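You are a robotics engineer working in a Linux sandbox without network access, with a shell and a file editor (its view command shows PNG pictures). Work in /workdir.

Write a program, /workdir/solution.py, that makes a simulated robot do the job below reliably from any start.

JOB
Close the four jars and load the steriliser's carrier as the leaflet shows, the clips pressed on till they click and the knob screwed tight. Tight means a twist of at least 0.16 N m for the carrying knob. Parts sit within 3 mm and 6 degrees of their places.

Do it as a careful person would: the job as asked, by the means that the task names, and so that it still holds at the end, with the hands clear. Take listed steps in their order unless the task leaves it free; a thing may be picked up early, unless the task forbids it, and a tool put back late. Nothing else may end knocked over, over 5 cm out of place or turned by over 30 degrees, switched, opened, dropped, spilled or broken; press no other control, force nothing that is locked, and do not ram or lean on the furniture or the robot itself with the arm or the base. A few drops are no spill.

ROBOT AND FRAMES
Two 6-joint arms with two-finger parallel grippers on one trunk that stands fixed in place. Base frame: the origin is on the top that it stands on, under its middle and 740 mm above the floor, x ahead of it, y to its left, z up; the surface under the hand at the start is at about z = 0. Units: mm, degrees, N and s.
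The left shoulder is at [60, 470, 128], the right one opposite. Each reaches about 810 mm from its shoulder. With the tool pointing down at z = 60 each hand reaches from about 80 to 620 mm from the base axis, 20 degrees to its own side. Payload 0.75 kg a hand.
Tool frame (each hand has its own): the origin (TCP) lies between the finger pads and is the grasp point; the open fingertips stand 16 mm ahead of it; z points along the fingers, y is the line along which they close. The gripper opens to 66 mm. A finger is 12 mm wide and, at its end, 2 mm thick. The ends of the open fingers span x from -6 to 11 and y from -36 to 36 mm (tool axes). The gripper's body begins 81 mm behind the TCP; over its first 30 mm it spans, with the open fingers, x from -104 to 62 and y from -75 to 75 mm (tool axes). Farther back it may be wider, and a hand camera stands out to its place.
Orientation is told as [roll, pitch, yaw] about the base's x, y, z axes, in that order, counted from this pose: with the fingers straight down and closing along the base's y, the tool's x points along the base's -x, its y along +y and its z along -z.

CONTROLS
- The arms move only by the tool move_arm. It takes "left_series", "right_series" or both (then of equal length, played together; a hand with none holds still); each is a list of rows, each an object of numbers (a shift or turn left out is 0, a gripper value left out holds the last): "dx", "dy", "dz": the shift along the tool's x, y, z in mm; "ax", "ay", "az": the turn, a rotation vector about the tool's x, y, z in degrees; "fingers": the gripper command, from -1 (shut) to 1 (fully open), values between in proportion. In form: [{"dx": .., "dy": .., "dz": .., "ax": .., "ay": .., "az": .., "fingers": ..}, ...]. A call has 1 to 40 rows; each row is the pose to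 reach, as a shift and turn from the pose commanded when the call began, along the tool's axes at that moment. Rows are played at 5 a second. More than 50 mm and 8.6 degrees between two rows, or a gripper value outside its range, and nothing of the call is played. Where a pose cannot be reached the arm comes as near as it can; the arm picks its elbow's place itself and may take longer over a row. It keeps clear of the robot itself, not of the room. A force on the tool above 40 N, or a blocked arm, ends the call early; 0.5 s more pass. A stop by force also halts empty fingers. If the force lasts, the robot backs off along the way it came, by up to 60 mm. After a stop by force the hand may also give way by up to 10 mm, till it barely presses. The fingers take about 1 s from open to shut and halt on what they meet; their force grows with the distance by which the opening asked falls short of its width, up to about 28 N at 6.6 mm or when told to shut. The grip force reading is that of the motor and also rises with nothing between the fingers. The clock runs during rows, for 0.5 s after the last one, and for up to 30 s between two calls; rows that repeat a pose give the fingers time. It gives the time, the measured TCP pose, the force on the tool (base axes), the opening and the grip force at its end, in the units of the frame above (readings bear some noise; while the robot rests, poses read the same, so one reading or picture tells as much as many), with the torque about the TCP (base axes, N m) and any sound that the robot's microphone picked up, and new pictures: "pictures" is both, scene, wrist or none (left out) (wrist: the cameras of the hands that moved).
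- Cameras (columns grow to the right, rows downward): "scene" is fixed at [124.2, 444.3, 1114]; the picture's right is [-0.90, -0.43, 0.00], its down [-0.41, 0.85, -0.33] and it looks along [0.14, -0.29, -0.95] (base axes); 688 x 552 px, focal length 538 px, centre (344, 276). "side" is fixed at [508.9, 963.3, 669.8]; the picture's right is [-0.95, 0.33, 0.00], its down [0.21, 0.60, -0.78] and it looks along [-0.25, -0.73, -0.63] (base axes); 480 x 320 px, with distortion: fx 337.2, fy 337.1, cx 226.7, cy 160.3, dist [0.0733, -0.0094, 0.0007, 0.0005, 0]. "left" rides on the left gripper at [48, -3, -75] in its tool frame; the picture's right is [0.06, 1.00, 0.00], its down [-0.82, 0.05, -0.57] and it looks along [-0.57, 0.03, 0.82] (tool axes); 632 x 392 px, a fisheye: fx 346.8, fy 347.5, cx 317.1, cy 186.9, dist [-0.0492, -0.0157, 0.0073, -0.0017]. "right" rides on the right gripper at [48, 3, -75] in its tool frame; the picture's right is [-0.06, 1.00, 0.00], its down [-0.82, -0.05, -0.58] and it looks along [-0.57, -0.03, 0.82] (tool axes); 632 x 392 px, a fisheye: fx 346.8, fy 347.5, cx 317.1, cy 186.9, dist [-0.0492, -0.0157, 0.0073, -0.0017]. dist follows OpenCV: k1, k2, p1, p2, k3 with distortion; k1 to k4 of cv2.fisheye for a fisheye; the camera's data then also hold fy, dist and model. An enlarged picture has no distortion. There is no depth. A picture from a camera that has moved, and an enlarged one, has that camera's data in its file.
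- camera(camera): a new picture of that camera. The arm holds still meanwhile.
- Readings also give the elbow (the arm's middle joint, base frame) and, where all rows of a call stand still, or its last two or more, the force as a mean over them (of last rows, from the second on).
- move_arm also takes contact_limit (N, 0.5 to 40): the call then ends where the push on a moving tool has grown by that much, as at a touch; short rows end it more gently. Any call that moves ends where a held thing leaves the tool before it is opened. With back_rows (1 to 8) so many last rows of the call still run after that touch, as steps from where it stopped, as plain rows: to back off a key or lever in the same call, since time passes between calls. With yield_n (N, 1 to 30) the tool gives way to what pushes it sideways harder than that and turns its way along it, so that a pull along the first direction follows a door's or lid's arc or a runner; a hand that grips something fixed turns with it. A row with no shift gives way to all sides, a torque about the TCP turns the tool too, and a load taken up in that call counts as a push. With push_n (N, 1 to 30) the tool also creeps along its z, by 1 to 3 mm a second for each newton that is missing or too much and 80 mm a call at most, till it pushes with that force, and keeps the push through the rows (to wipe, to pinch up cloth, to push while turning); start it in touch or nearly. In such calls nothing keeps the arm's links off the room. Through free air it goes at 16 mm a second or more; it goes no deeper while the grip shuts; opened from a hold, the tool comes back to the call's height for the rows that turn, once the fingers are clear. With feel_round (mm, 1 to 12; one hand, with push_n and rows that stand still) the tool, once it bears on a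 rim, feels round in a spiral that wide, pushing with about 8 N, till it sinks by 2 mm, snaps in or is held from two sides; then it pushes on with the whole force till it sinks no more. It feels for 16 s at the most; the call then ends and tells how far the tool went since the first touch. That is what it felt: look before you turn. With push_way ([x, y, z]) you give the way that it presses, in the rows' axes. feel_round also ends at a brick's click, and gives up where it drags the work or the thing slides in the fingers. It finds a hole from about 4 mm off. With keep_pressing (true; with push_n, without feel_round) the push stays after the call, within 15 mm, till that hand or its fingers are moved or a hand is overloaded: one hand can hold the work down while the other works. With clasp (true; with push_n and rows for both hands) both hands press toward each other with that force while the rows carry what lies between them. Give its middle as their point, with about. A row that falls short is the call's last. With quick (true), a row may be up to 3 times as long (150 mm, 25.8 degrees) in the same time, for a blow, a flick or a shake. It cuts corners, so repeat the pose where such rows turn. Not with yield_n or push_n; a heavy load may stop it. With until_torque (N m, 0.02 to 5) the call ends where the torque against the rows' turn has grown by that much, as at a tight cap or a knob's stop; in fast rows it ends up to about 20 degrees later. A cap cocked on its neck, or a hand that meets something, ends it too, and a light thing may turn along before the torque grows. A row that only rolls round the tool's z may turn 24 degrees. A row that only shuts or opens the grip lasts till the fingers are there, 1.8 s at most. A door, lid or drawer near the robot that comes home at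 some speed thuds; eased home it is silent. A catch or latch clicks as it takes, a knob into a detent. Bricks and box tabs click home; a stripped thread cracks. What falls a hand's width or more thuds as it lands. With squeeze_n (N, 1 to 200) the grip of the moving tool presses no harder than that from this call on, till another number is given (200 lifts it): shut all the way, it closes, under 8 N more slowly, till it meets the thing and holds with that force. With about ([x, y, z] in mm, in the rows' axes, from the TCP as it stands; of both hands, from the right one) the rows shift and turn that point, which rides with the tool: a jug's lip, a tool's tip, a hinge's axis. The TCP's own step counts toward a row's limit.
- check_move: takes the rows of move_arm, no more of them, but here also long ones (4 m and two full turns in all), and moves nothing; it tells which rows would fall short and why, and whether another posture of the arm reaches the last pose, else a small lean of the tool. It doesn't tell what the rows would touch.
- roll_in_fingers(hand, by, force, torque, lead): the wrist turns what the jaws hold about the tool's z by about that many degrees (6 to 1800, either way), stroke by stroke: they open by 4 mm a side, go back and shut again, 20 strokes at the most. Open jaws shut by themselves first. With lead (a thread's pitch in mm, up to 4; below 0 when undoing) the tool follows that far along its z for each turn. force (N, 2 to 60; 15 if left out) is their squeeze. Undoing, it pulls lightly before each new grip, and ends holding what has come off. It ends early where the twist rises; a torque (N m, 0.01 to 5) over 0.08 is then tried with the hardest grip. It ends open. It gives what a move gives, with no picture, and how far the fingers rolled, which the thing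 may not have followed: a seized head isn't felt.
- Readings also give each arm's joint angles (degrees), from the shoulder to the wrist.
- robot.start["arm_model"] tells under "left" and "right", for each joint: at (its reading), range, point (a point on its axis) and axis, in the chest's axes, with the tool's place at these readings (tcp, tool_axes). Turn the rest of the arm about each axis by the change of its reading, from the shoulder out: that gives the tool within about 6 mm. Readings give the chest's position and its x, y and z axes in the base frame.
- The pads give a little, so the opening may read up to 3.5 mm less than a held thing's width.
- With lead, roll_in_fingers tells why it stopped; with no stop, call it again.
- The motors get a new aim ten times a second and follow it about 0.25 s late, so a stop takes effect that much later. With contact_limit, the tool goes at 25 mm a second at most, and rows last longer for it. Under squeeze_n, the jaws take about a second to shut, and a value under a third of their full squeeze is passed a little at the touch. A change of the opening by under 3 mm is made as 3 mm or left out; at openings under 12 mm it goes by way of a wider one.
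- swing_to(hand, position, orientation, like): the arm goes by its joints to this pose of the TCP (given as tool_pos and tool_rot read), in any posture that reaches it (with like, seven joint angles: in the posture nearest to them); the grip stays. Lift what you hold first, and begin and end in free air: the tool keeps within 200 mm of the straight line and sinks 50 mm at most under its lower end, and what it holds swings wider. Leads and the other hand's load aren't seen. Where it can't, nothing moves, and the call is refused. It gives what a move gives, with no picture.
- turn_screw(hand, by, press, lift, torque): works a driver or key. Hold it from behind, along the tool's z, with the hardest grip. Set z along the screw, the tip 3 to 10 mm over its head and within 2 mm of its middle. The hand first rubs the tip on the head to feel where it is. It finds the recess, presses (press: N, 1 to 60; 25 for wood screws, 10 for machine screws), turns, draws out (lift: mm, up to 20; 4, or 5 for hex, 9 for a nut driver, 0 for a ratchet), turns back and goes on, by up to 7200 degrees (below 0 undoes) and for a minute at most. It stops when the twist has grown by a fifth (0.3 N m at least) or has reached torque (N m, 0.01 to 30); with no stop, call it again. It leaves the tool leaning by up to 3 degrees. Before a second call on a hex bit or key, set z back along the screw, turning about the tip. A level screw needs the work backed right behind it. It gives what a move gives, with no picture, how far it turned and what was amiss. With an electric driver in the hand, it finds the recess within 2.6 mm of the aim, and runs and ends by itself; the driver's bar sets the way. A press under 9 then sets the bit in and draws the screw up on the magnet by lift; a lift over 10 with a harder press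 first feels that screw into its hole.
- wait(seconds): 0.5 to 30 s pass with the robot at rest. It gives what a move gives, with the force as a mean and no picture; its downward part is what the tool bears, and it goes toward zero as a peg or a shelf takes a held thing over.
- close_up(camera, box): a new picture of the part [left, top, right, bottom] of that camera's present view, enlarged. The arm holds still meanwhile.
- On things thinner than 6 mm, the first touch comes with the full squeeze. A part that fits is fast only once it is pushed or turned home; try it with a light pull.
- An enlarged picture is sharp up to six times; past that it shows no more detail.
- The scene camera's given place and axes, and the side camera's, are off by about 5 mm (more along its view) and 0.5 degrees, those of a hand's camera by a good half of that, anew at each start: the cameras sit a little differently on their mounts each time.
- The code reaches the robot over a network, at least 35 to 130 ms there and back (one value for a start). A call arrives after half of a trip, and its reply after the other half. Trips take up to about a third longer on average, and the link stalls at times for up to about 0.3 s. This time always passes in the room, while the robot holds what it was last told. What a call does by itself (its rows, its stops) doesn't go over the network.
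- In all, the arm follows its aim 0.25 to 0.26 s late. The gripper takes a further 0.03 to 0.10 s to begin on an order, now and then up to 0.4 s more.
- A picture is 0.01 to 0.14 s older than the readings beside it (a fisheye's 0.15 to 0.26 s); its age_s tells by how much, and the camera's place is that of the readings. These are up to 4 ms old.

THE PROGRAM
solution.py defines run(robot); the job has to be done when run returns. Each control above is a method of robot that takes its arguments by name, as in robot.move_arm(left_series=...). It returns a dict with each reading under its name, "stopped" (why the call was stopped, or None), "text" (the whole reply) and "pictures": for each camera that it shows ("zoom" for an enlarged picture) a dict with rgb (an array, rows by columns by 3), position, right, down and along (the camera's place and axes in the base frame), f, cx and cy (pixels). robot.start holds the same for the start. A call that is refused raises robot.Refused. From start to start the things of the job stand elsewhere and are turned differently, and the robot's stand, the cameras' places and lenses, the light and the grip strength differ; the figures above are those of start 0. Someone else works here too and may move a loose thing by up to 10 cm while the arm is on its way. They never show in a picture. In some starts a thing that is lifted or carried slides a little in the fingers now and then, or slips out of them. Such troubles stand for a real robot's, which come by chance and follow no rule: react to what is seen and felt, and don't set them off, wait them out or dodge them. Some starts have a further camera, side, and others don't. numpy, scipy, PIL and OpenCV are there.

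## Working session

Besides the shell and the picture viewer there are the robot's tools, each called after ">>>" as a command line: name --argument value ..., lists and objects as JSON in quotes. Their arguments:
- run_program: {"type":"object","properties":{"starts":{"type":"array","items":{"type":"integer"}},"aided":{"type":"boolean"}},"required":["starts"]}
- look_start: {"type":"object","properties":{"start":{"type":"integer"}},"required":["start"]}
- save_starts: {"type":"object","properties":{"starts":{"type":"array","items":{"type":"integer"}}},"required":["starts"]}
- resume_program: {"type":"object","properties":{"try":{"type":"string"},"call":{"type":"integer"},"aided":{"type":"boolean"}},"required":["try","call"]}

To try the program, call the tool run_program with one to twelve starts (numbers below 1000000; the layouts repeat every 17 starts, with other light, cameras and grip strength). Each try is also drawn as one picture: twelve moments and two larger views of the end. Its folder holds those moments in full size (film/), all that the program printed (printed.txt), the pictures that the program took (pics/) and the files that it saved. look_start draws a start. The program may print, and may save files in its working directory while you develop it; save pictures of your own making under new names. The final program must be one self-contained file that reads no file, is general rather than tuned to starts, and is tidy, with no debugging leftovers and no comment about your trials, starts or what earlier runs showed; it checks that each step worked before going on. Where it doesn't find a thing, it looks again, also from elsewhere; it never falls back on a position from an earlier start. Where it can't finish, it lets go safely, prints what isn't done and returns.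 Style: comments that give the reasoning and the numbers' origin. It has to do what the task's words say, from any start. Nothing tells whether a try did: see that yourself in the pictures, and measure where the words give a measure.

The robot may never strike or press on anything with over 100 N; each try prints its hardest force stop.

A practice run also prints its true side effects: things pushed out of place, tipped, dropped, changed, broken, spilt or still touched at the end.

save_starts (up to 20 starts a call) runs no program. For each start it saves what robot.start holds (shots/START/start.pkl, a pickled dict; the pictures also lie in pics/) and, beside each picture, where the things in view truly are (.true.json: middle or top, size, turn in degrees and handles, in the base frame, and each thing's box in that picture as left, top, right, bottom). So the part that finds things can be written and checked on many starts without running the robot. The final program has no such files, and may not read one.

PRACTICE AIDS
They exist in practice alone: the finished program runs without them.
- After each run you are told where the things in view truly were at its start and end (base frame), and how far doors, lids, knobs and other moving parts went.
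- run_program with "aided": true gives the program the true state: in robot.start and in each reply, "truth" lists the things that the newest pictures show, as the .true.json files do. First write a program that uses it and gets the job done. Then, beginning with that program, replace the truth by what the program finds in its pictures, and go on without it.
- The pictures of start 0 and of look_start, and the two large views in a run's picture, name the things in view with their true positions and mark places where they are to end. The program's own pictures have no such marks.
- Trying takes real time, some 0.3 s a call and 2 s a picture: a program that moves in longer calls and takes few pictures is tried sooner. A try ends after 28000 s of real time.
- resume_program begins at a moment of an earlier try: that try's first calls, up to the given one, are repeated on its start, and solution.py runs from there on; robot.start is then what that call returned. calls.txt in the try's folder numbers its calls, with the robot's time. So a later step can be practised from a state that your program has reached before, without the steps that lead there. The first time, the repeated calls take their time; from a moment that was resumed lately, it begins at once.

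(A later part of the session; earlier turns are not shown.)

```bash
cd /workdir && ls && wc -l src/*
```

```text
dev
mk.sh
mont.py
pics
runs
shots
solution.py
src
start0
   121 src/a_geometry.py
   103 src/b_camera.py
   346 src/c_arm.py
   147 src/d_room.py
   225 src/e_edges.py
   102 src/f_shapes.py
   232 src/g_find.py
   381 src/h_bench.py
   238 src/i_plan.py
   341 src/j_hands.py
   451 src/k_job.py
  2687 total
```

```bash
cd /workdir && cat dev/calls.py && cat mk.sh && cat dev/cur.py && cat dev/sub.py
```

```text
exec(open('dev/lib.py').read())
st,calls,S=load('runs/'+sys.argv[1]);side=sys.argv[2];name=sys.argv[3]
for i in range(int(sys.argv[4])-1,int(sys.argv[5])):
    n,k,r=calls[i]
    if not isinstance(r,dict) or side+'_tool_pos' not in r: print(i+1,n,r if not isinstance(r,dict) else '');continue
    rows=k.get(side+'_series')
    j=[t for t in r.get('truth') or [] if name in t['name']]
    print(i+1,n,len(rows) if rows else '',r[side+'_tool_pos'],r[side+'_tool_rot'],np.array(r[side+'_joint angles'])[[0,1,3,4,5,6]],r[side+'_wrist_force'],r[side+'_grip_width'],r['stopped'] and r['stopped'][:18],r.get('heard') or '',j and j[0]['centre'])
    if rows and len(sys.argv)>6: print('     ',np.array([[x[a] for a in ('dx','dy','dz','ax','ay','az')] for x in rows])[:int(sys.argv[6])].round(1).tolist())
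#!/bin/bash
cd /workdir; cat src/[a-z]_*.py dev/cur.py "$@" dev/rec.py > solution.py; python3 -c "import ast;ast.parse(open('solution.py').read())"
RESUME=[]
def sub(f,a,b,n=1):
    f='/workdir/src/'+f
    s=open(f).read();assert s.count(a)>=1,(f,a);open(f,'w').write(s.replace(a,b) if n==0 else s.replace(a,b,n))
def cut(f,a,b,new):
    f='/workdir/src/'+f
    s=open(f).read();i=s.index(a);j=s.index(b,i) if b else len(s);open(f,'w').write(s[:i]+new+s[j:])
```

```bash
cd /workdir && cp -r src /tmp/src_ctx14_start && cat src/c_arm.py src/d_room.py
```

```text
# ---------------------------------------------------------------------------------------------
# Arms
# ---------------------------------------------------------------------------------------------

# Link lengths and joint ranges as robot.start["arm_model"] gives them. Joints are counted here so
# that both arms share one chain; MIRROR turns them into the left arm's readings.
SHOULDERS = {"left": shift(60, 470, 128), "right": shift(60, -470, 128)}
MIRROR = {"left": np.array([-1, 1, 1, -1, 1, -1]), "right": np.ones(6)}
ELBOW_OFFSET, UPPER_ARM, FOREARM, HAND_LENGTH = 59.55, 300.0, 300.0, 200.0
ELBOW_CRANK = np.degrees(np.arctan2(ELBOW_OFFSET, UPPER_ARM))      # the elbow's reading with the arm straight
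FINGERS_DOWN = turn("y", 180)       # the tool pose that reads as roll = pitch = yaw = 0
FULL_OPENING = 66.0

# The joints are kept some degrees inside their ranges, which leaves room for the lead of the aim.
# The elbow is also kept from stretching out and the wrist from straightening, where a small move
# of the tool takes a large one of the joints.
JOINT_LOW = np.array([-165, -95, 26, -160, 14, -166])
JOINT_HIGH = np.array([165, 64, 168, 160, 120, 166])

STIFFNESS = np.array([1.5, 4.6, 4.2, 1.5, 3.0, 1.5])    # N m per degree, from pressing on the table

# Rough link masses (kg). They only give the shape of the gravity load; its effect is learnt.
UPPER_ARM_MASS, FOREARM_MASS, HAND_MASS = 0.8, 0.95, 1.1
MOST_LOAD = 12.0    # N m of these; with 0.8 more the shoulder's motor no longer raises a jar


def chain(joints):
    """The poses of the upper arm, forearm and tool, seen from the shoulder."""
    q = np.moveaxis(np.asarray(joints, float), -1, 0)
    upper = turn("z", q[0]) @ turn("y", q[1])
    fore = upper @ shift(ELBOW_OFFSET, 0, UPPER_ARM) @ turn("y", q[2] - 90)
    wrist = fore @ shift(FOREARM) @ turn("x", q[3]) @ turn("y", q[4]) @ turn("x", q[5])
    return upper, fore, wrist @ shift(HAND_LENGTH) @ turn("y", 90)


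def solve_chain(tool):
    """The joints, elbow up and wrist bent down, for tool poses seen from the shoulder.

    Out of reach the elbow comes out straight, which JOINT_LOW rules out.
    """
    wrist = tool[..., :3, 3] - HAND_LENGTH * tool[..., :3, 2]
    upper = np.hypot(ELBOW_OFFSET, UPPER_ARM)
    bend = np.arccos(np.clip((length(wrist) ** 2 - upper ** 2 - FOREARM ** 2) / (2 * upper * FOREARM), -1, 1))
    rise = (np.arctan2(length(wrist[..., :2]), wrist[..., 2])
            - np.arctan2(FOREARM * np.sin(bend), upper + FOREARM * np.cos(bend)))
    waist, shoulder, elbow = bearing(wrist), np.degrees(rise) - ELBOW_CRANK, np.degrees(bend) + ELBOW_CRANK
    rest = turn("y", 90 - shoulder - elbow) @ turn("z", -waist) @ tool @ turn("y", -90)
    hand = np.degrees([np.arctan2(rest[..., 1, 0], -rest[..., 2, 0]),
                       np.arccos(np.clip(rest[..., 0, 0], -1, 1)),
                       np.arctan2(rest[..., 0, 1], rest[..., 0, 2])])
    return np.stack([waist, shoulder, elbow, *hand], -1)


def gravity_load(joints):
    """The torque (N m) that the arm's own weight puts on each joint."""
    upper, fore, tool = chain(joints)
    elbow, wrist = fore[..., :3, 3], tool[..., :3, 3] - HAND_LENGTH * tool[..., :3, 2]
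    hand = wrist + 0.42 * HAND_LENGTH * tool[..., :3, 2]
    forearm = 0.4 * elbow + 0.6 * wrist
    on_wrist = HAND_MASS * (hand - wrist)
    on_elbow = HAND_MASS * (hand - elbow) + FOREARM_MASS * (forearm - elbow)
    on_shoulder = HAND_MASS * hand + FOREARM_MASS * forearm + UPPER_ARM_MASS * 0.7 * elbow
    pitch_axis = (fore @ turn("x", np.asarray(joints)[..., 3]))[..., :3, 1]
    levers = [(on_shoulder, upper[..., :3, 1]), (on_elbow, upper[..., :3, 1]),
              (on_wrist, fore[..., :3, 0]), (on_wrist, pitch_axis)]
    loads = [np.sum(np.cross(lever, [0, 0, -9.81e-3]) * axis, -1) for lever, axis in levers]
    return np.stack([0 * loads[0], *loads, 0 * loads[0]], -1)


def jacobian(joints):
    """The tool's shift and turn (rows) for one degree of each joint (columns)."""
    return gap(chain(joints + 0.01 * np.eye(6))[2], chain(joints)[2]).T / 0.01


def resample(path, pace, gentle=False):
    """A path of joints in even steps of the tool, with short ones at its ends if gentle."""
    tools = chain(path)[2]
    steps = gap(tools[1:], tools[:-1])
    # A row may be 50 mm or 8.6 degrees long, so a degree counts for 5.8 mm. The drag of a nearly
    # straight elbow reads as a large force on the tool, so there its degrees count for much more.
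    bend = np.radians(np.clip((path[1:, 2] + path[:-1, 2]) / 2 - ELBOW_CRANK, 12, 90))
    # A shoulder that is close to its limit rises only slowly.
    strain = np.clip(gravity_load(path[1:])[:, 1] - MOST_LOAD + 2.5, 0, 3.5)
    sizes = [length(steps[:, :3]), 5.8 * length(steps[:, 3:]), 2.5 * np.abs(np.diff(path[:, 2])) / np.sin(bend) ** 2,
             -13 * strain * np.diff(path[:, 1])]
    way = np.cumsum([0, *np.max(sizes, 0) + 1e-6])
    ends = [0.2, 0.55] if gentle and way[-1] > 3 * pace else []
    marks = np.cumsum([0, *ends, *np.ones(int(way[-1] / pace - 2 * sum(ends)) + 1), *ends[::-1]])
    return np.transpose([np.interp(marks / marks[-1], way / way[-1], joint) for joint in path.T])


class Lead:
    """How far each joint's aim must lie beyond the place where the joint is to come to rest.

    A soft joint hangs under its load and stops short by its friction, which grows with the load
    and depends on the side that it comes from. A Kalman filter learns these three parts, and a
    fourth that holds only nearby, from every free move.
    """

    # Rows that are repeated scatter by this much at the tool (mm and degrees).
    SCATTER = np.array([0.8, 0.8, 1.4, 0.2, 0.2, 0.15])

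    def __init__(self):
        # First guesses, from stepping each joint to and fro.
        self.weights = grid([0], [0.15] * 6, [0], [0])
        self.weights[1:3] = [-0.1, 0.3, 0.04, 0], [-0.09, 0.15, 0.04, 0]
        self.weights[3:5, 0] = -0.45, -0.25
        self.doubt = np.diag(np.tile([0.08, 0.12, 0.04, 0.1], 6) ** 2)

    @staticmethod
    def terms(joints, sides):
        load = gravity_load(joints)
        return np.stack([load, sides, sides * np.abs(load), np.ones_like(load)], -1)

    def expect(self, joints, sides):
        return np.sum(self.terms(joints, sides) * self.weights, -1)

    def learn(self, joints, sides, lead, travel, scatter=1.0):
        drift = min(0.01 + 0.003 * travel, 0.08)
        self.doubt += np.diag(np.tile([0, drift / 5, 0, drift], 6) ** 2)
        moved = sides != 0
        terms = (np.eye(6)[:, :, None] * self.terms(joints, sides)).reshape(6, 24)[moved]
        scatter = (np.linalg.pinv(jacobian(joints)) * self.SCATTER * scatter)[moved]
        noise = scatter @ scatter.T + 0.03 ** 2 * np.eye(len(scatter))
        gain = self.doubt @ terms.T @ np.linalg.inv(terms @ self.doubt @ terms.T + noise)
        self.weights += (gain @ (lead[moved] - terms @ self.weights.ravel())).reshape(6, 4)
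        self.doubt -= gain @ terms @ self.doubt


class Arm:
    """One arm with its hand camera. Joints are always those that the motors read."""

    # The readings' error, found by calibration: an offset and a flex under load (degrees per N m)
    # for each joint, then shift and turn of the shoulder and of the camera on the hand.
    OFFSET, FLEX, BASE, MOUNT = slice(0, 6), slice(6, 12), slice(12, 18), slice(18, 24)
    # What this make of arm has in common, and how far one arm may differ from that.
    USUAL = np.array([0, -0.1, 0.25, 0, 0, 0, 0, 0, -0.06, -0.08, -0.02, 0, *[0] * 12])
    SPREAD = np.array([1, 0.6, 0.6, 3, 3, 3, 0.01, 0.03, 0.07, 0.07, 0.07, 0.01,
                       10, 10, 2, 0.3, 0.3, 0.3, 3, 3, 3, 0.35, 0.35, 0.35])

    def __init__(self, robot, side):
        self.robot, self.side = robot, side
        self.lens = View(robot.start["pictures"][side])
        self.mount = inverse(self.read_pose(robot.start)) @ self.lens.pose
        self.errors = self.USUAL.copy()
        self.lead = Lead()
        self.aim = None         # the commanded joints; None while they are not known
        self.goal = None        # the joints at which it was last to settle
        self.sides = None       # and the sense in which each of them came there
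        self.heard = ""         # the sounds during its moves
        self.take(robot.start)

    # ----- where the arm is

    def read_pose(self, reply):
        pose = shift(*reply[self.side + "_tool_pos"])
        pose[:3, :3] = Rotation.from_euler("xyz", reply[self.side + "_tool_rot"], degrees=True).as_matrix()
        return pose @ FINGERS_DOWN

    def read_joints(self, pose):
        return solve_chain(inverse(SHOULDERS[self.side]) @ pose)

    def take(self, reply):
        self.reply = reply
        self.joints = self.read_joints(self.read_pose(reply))
        self.opening = reply[self.side + "_grip_width"]
        self.heard += reply.get("heard") or ""
        # A row that falls short is not told as a stop, but it ends the call all the same.
        self.stopped = "a row was out of reach" if "out of reach" in reply.get("text", "") else reply.get("stopped")

    def links(self, joints, errors=None):
        """The true poses of the upper arm, forearm and tool for these joint readings."""
        errors = self.errors if errors is None else errors
        true = joints + errors[..., self.OFFSET] + errors[..., self.FLEX] * gravity_load(joints)
        base = SHOULDERS[self.side] @ to_pose(errors[..., self.BASE])
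        return [base @ link for link in chain(true)]

    def tool(self, joints=None):
        return self.links(self.joints if joints is None else joints)[2]

    def camera(self, joints, errors=None):
        errors = self.errors if errors is None else errors
        return self.links(joints, errors)[2] @ nudge(self.mount, errors[..., self.MOUNT])

    def solve(self, tool):
        """The joint readings at which the tool truly has this pose."""
        base = SHOULDERS[self.side] @ to_pose(self.errors[self.BASE])
        joints = solve_chain(inverse(base) @ tool) - self.errors[self.OFFSET]
        return joints - self.errors[self.FLEX] * gravity_load(joints)

    @staticmethod
    def allows(joints):
        return np.all((joints >= JOINT_LOW) & (joints <= JOINT_HIGH), -1)

    def without_fingers(self, view, opening):
        levels = [16, -20, -58]
        spans = np.transpose([*finger_outline(opening, levels), levels])
        corners = np.vstack([grid(span[:2], span[2:4], span[4:]) for span in spans])
        view = view.at(self.camera(self.joints))
        for side in (1, -1):
            view.hide(apply(self.tool(), corners * [1, side, 1]), 0.02 * view.focal[0])
        return view

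    def picture(self, points=None, margin=25):
        """An enlarged picture of these points, or else the whole view, with the fingers masked."""
        self.take(self.robot.wait(seconds=0.5))     # the picture is up to 0.26 s old
        if points is None:
            shot = self.robot.camera(camera=self.side)["pictures"][self.side]
        else:
            box = self.lens.at(self.camera(self.joints)).box_round(points, margin, 1.0)
            shot = self.robot.close_up(camera=self.side, box=box)["pictures"]["zoom"]
        return self.without_fingers(View(shot), self.opening)

    # ----- moving

    def swing(self, aim):
        """Set the joints' aims outright. Rows meet their pose only to about 1 mm; this repeats to 0.3."""
        pose = SHOULDERS[self.side] @ chain(aim)[2]
        angles = Rotation.from_matrix((pose @ FINGERS_DOWN)[:3, :3]).as_euler("xyz", degrees=True)
        like = np.insert(aim * MIRROR[self.side], 2, 0.0)
        try:
            self.take(self.robot.swing_to(hand=self.side, position=pose[:3, 3].tolist(),
                                          orientation=angles.tolist(), like=like.tolist()))
        except self.robot.Refused:
            if self.aim is None:
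                raise Trouble(f"the {self.side} arm cannot take up its aim") from None
            self.send(resample(np.array([self.aim, aim]), 6)[1:])
        self.aim = None if self.stopped else aim
        return self.stopped

    def anchor(self):
        """Make the commanded pose known: rows are relative to it, and a stop changes it."""
        aim = self.joints + self.lead.expect(self.joints, np.zeros(6))
        self.swing(aim)
        self.aim = aim

    def send(self, aims, fingers=None, **options):
        """Play one row for each aim. Tells why the robot stopped early, if it did."""
        tools = chain(np.vstack([self.aim, aims]))[2]
        rows = [dict(zip(("dx", "dy", "dz", "ax", "ay", "az"), row.tolist()))
                for row in to_six(inverse(tools[0]) @ tools[1:])]
        if fingers is not None:
            rows = [dict(row, fingers=fingers) for row in rows]
        try:
            self.take(self.robot.move_arm(**{self.side + "_series": rows}, **options))
        except self.robot.Refused as refusal:
            self.aim = None
            raise Trouble(f"a move of the {self.side} arm was refused: {refusal}") from None
        self.aim = None if self.stopped else aims[-1]
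        return self.stopped

    def follow(self, path, pace=40.0, learn=True, **options):
        """Run along a path of joints, at about pace mm a row, with each joint's lead added."""
        if self.aim is None:
            self.anchor()
        path = resample(np.vstack([self.joints, path]), pace, gentle=True)
        sides = np.zeros_like(path)
        for i in range(1, len(path)):
            # A joint that has next to no way left is not worth turning back.
            needed = np.abs(path[i - 1:] - path[i - 1]).max(0) > 0.05
            sides[i] = np.where(needed, np.sign(path[i] - path[i - 1]), sides[i - 1])
        aims = np.vstack([self.aim, (path + self.lead.expect(path, sides))[1:]])
        # Where a joint turns back its lead jumps, which can make a row too long.
        aims = np.vstack([resample(aims[i:i + 2], 47)[1:] for i in range(len(aims) - 1)] + [aims[-1]])
        # Calls are short enough for their turn to stay under half a circle.
        for part in np.array_split(aims, (len(aims) - 1) // 22 + 1):
            if self.send(part, **options):
                return self.stopped
        if learn:
            # Only a joint that has come a fair way from one side shows its friction.
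            sides = sides[-1] * (np.abs(path[-4:] - path[-1]).max(0) > 0.25)
            self.learn(sides, np.abs(path[-1] - path[0]).sum())
        return None

    def learn(self, sides, travel, scatter=1.0):
        """Learn from the lead that a move has left. Beyond 3.5 degrees it is no friction, but an obstacle."""
        lead = self.aim - self.joints
        if np.abs(lead - self.lead.expect(self.joints, sides)).max() > 1.5: log('SURPRISE',lead-self.lead.expect(self.joints, sides),self.joints)  # DEV
        if np.abs(lead - self.lead.expect(self.joints, sides)).max() > 3.5:
            self.anchor()
            raise Trouble(f"the {self.side} arm is held up")
        self.lead.learn(self.joints, sides, lead, travel, scatter)

    def go(self, path, pace=40.0):
        """Follow a path through free air."""
        stopped = self.follow(path, pace)
        if stopped:
            raise Trouble(f"the {self.side} arm was stopped: {stopped}")

    def line(self, tool):
        """The joints along the straight line from the tool's present pose to this one."""
        start = self.tool()
        return self.solve(nudge(start, np.linspace(0, 1, 9)[1:, None] * gap(tool, start)))

    def settle(self, tool, point, away, within, tries=6):
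        """Bring a point that rides with the tool to its place, coming from the direction away.

        Tiny corrections are lost in the joints' friction, so each try backs every joint off by
        about half a degree and comes in afresh, with the lead learnt from the try before.
        """
        self.goal = self.solve(tool)
        back = self.solve(nudge(tool, [*(7 * away), 0, 0, 0])) - self.goal
        back[[0, 3]] = 0.4, -0.6    # waist and forearm roll, in the senses that cancel at the tool
        back = np.copysign(np.maximum(np.abs(back), 0.4), back)
        for done in range(tries):
            for joints in (self.goal + back, self.goal):
                way = joints - self.joints
                self.sides = np.sign(way)
                self.swing(joints + self.lead.expect(joints, self.sides))
                self.check_free(self.tool(joints), point, 9)
                self.learn(self.sides * (np.abs(way) > 0.2), np.abs(way).sum(), 0.4)
            log('  settle',self.miss(tool, point))  # DEV
            if length(self.miss(tool, point) / within) < 1 + 0.12 * done:
                break

    def check_free(self, tool, point, lag):
        if self.stopped or length(self.miss(tool, point)) > lag:
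            raise Trouble(f"the {self.side} hand has met something")

    def advance(self, tool, catch_up=False):
        """Go on from where the arm has settled. In free air it may also catch up what it lags."""
        start, self.goal = self.joints if catch_up else self.goal, self.solve(tool)
        before = self.lead.expect(start, self.sides)
        self.sides = np.where(np.abs(self.goal - start) > 0.15, np.sign(self.goal - start), self.sides)
        return self.swing(self.aim + self.goal - start + self.lead.expect(self.goal, self.sides) - before)

    def bear_down(self, force):
        """Add this much (N) to the downward push. Only aiming lower would push outward as well."""
        torques = -force * jacobian(self.joints)[2] * np.degrees(1e-3)
        return self.swing(self.aim + torques / STIFFNESS)

    def roll(self, by, pace, **options):
        """Turn the last joint alone, by pace degrees a row."""
        angles = np.linspace(0, by, int(abs(by) / pace) + 2)[1:]
        return self.send(self.aim + angles[:, None] * np.eye(6)[5], **options)

    def miss(self, tool, point):
        """How far a point that rides with the tool is from where this pose would have it."""
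        return (apply(self.tool(), [point]) - apply(tool, [point]))[0]

    def set_fingers(self, opening, squeeze=200):
        if self.aim is None:
            self.anchor()
        self.send(np.tile(self.aim, (3, 1)), float(2 * opening / FULL_OPENING - 1), squeeze_n=squeeze)


# ---------------------------------------------------------------------------------------------
# Keeping clear of things
# ---------------------------------------------------------------------------------------------

def block(x, y, top, radius=0.0, half=(0.0, 0.0), yaw=0.0):
    """An obstacle that stands on the table: a rectangle widened by a radius, up to a height."""
    return np.array([x, y, yaw, *half, radius, top], float)


# The trunk's pole and foot and the arms' feet, measured in the scene pictures, and the space behind
# the pole, which the robot keeps its arms out of.
ROBOT_BLOCKS = [block(0, 0, 1200, 25), block(0, 0, 60, 55), block(-130, 0, 1200, 40, (50, 80))] + [
    part for y in (470, -470) for part in (block(60, y, 25, 105), block(60, y, 180, 80))]


def finger_outline(opening, levels):
    """For each level (tool z) the finger's span in x and its inner and outer y.

    Measured in close-ups that one hand took of the other: the fingers are wedges whose inner
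    faces part by 4 degrees toward the hand.
    """
    half = opening / 2
    return (np.interp(levels, [-58, -40, 16], [-26, -18.7, -1.7]),
            np.interp(levels, [-58, -20, 16], [29, 16, 8.2]),
            half + np.interp(levels, [-80, 16], [7, 0]),
            half + np.interp(levels, [-60, -20, 16], [28, 15.2, 1.85]))


def hand_balls(opening):
    """Balls (x, y, z, radius) in the tool frame that cover the hand, margin included.

    The margin grows from the fingertips, which the hand camera guides, to the hand's body.
    """
    levels = np.array([16, 9, 0, -10, -22, -34, -46, -58, -70])
    balls = [grid(np.linspace(left, right, 3 if z > -5 else 5), [-outer, -inner, inner, outer], z,
                  np.interp(z, [-58, 16], [3.5, 0.8]))
             for z, left, right, inner, outer in zip(levels, *finger_outline(opening, levels))]
    balls += [grid([-18, 0, 18], np.linspace(-66, 66, 9), [-92], [15]),        # the fingers' rail
              grid([34, 50], [0], [-85], [17]),                                # the camera
              grid([-101, -88, -72], [-11, 11], [-110, -132], [18]),           # the box opposite it
              grid([0], [0], [-135, -165, -200], [48])]                        # motor and wrist
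    return np.vstack(balls)


def behind_tips(balls):
    return balls[balls[:, 2] <= 0]


def carried(pose, balls):
    """Balls taken along by a pose, or by each pose of a stack."""
    centres = apply(pose, balls[:, :3])
    return np.concatenate([centres, np.broadcast_to(balls[:, 3:], centres.shape[:-1] + (1,))], -1)


def beside(x, y, obstacle):
    """How far these places are from a block, seen from above; below 0 inside it."""
    middle_x, middle_y, yaw, half_x, half_y, rounding, _ = obstacle
    cos, sin = np.cos(np.radians(yaw)), np.sin(np.radians(yaw))
    u = np.abs(cos * (x - middle_x) + sin * (y - middle_y)) - half_x
    v = np.abs(cos * (y - middle_y) - sin * (x - middle_x)) - half_y
    return np.hypot(np.maximum(u, 0), np.maximum(v, 0)) + np.minimum(np.maximum(u, v), 0) - rounding


def clearance(balls, blocks, enough=40.0):
    """The least gap between each set of balls and the blocks or the table, up to enough."""
    x, y, z, radius = np.moveaxis(balls, -1, 0)
    gaps = np.minimum(z - radius, enough)
    for obstacle in blocks:
        middle_x, middle_y, _, half_x, half_y, rounding, top = obstacle
        span = np.hypot(half_x, half_y) + rounding + enough + radius.max(initial=0)
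        if x.size and x.min() - span < middle_x < x.max() + span and y.min() - span < middle_y < y.max() + span:
            near = (z - radius < top + enough) & (np.abs(x - middle_x) < span) & (np.abs(y - middle_y) < span)
            aside, above = beside(x[near], y[near], obstacle), z[near] - top
            outside = np.hypot(np.maximum(aside, 0), np.maximum(above, 0))
            gaps[near] = np.minimum(gaps[near], outside + np.minimum(np.maximum(aside, above), 0) - radius[near])
    return gaps.min(-1)


def arm_clearance(arm, joints, balls, blocks, enough=40.0):
    """The clearance of the forearm, and of balls that ride with the tool, at each posture."""
    _, fore, tool = arm.links(joints)
    forearm = grid(np.linspace(0, 270, 10), [0], [0], [38])
    return clearance(np.concatenate([carried(tool, balls), carried(fore, forearm)], -2), blocks, enough)


def travel(joints):
    """The length of a joint move, in steps of 2 degrees of the arm or 6 of the wrist."""
    return np.max(np.abs(joints) / [2, 2, 2, 6, 6, 6], -1)


def between(*postures):
    return np.vstack([np.linspace(a, b, int(travel(b - a)) + 2)[1:] for a, b in zip(postures, postures[1:])])


def lowest(tool, balls):
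    return np.min(apply(tool, balls[:, :3])[..., 2] - balls[:, 3], -1)


def ways_out(arm, joints, balls):
    """The posture itself, and others that are lifted to various heights, drawn in and swung aside."""
    height, reach, aside = grid([110, 175, 225, 280], [600, 380], [0, -8, 8]).T
    tool = arm.tool(joints)
    rise = np.maximum(height - lowest(tool, balls), 0)
    wrist = tool[:3, 3] - HAND_LENGTH * tool[:3, 2] - SHOULDERS[arm.side][:3, 3]
    room = np.minimum(reach, np.sqrt(np.maximum(595 ** 2 - (wrist[2] + rise) ** 2, 1)))     # 595: the elbow's limit
    pull = wrist[:2, None] * (np.minimum(1, room / length(wrist[:2])) - 1)
    lifted = arm.solve(shift(*pull, rise) @ tool)
    lifted[np.abs(lifted - joints)[:, [3, 5]].max(1) > 60, 3:] = joints[3:]     # rather than flip the wrist
    lifted[:, 0] += aside
    # A stretched arm cannot rise without drawing in, unless it lets the hand tip up with it.
    tipped = joints - grid([0], [7, 14, 24], [0, -8], [0], [0], [0])
    return np.vstack([joints, np.clip([*lifted, *tipped], JOINT_LOW, JOINT_HIGH)])


def route(arm, goal, balls, blocks):
    """A path to the goal posture: straight if that is free, else up, across and down."""
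    ends = np.array([arm.joints, goal])
    tips, floors, gaps = arm.tool(ends)[:, :3, 3], lowest(arm.tool(ends), balls), arm_clearance(arm, ends, balls, blocks)

    def risk(path):
        # On the way the arm trails its path by a centimetre or two, so it needs 28 mm, and it stays
        # above a jar's height in case one has been moved. Near the ends it only has to gain room.
        tools = arm.tool(path)
        far = length(tools[..., None, :3, 3] - tips)
        need = np.minimum(28, np.min(gaps + 0.15 * far, -1) - 1)
        short = (need - arm_clearance(arm, path, balls, blocks)) / np.maximum(need, 2)
        low = np.minimum(95, np.min(floors + 0.6 * far, -1) - 25) - lowest(tools, balls)
        return np.where(short.max(-1) < 0.7, 60 * short.max(-1).clip(0) + low.max(-1).clip(0), np.inf)

    if risk(between(*ends)) == 0:
        return between(*ends)
    outs, ins = (ways_out(arm, end, balls) for end in ends)
    out_costs, in_costs = (travel(ways - end) + risk(np.linspace(end, ways, 16, axis=1))
                           for end, ways in zip(ends, (outs, ins)))
    bounds = out_costs[:, None] + travel(outs[:, None] - ins) + in_costs
    best, least = None, np.inf
    for i, j in zip(*np.unravel_index(np.argsort(bounds, None), bounds.shape)):
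        if bounds[i, j] >= least:
            break
        cost = bounds[i, j] + risk(between(outs[i], ins[j]))
        if cost < least:
            best, least = between(ends[0], outs[i], ins[j], goal), cost
    if best is None:
        raise Trouble(f"no free way for the {arm.side} arm")
    return best
```

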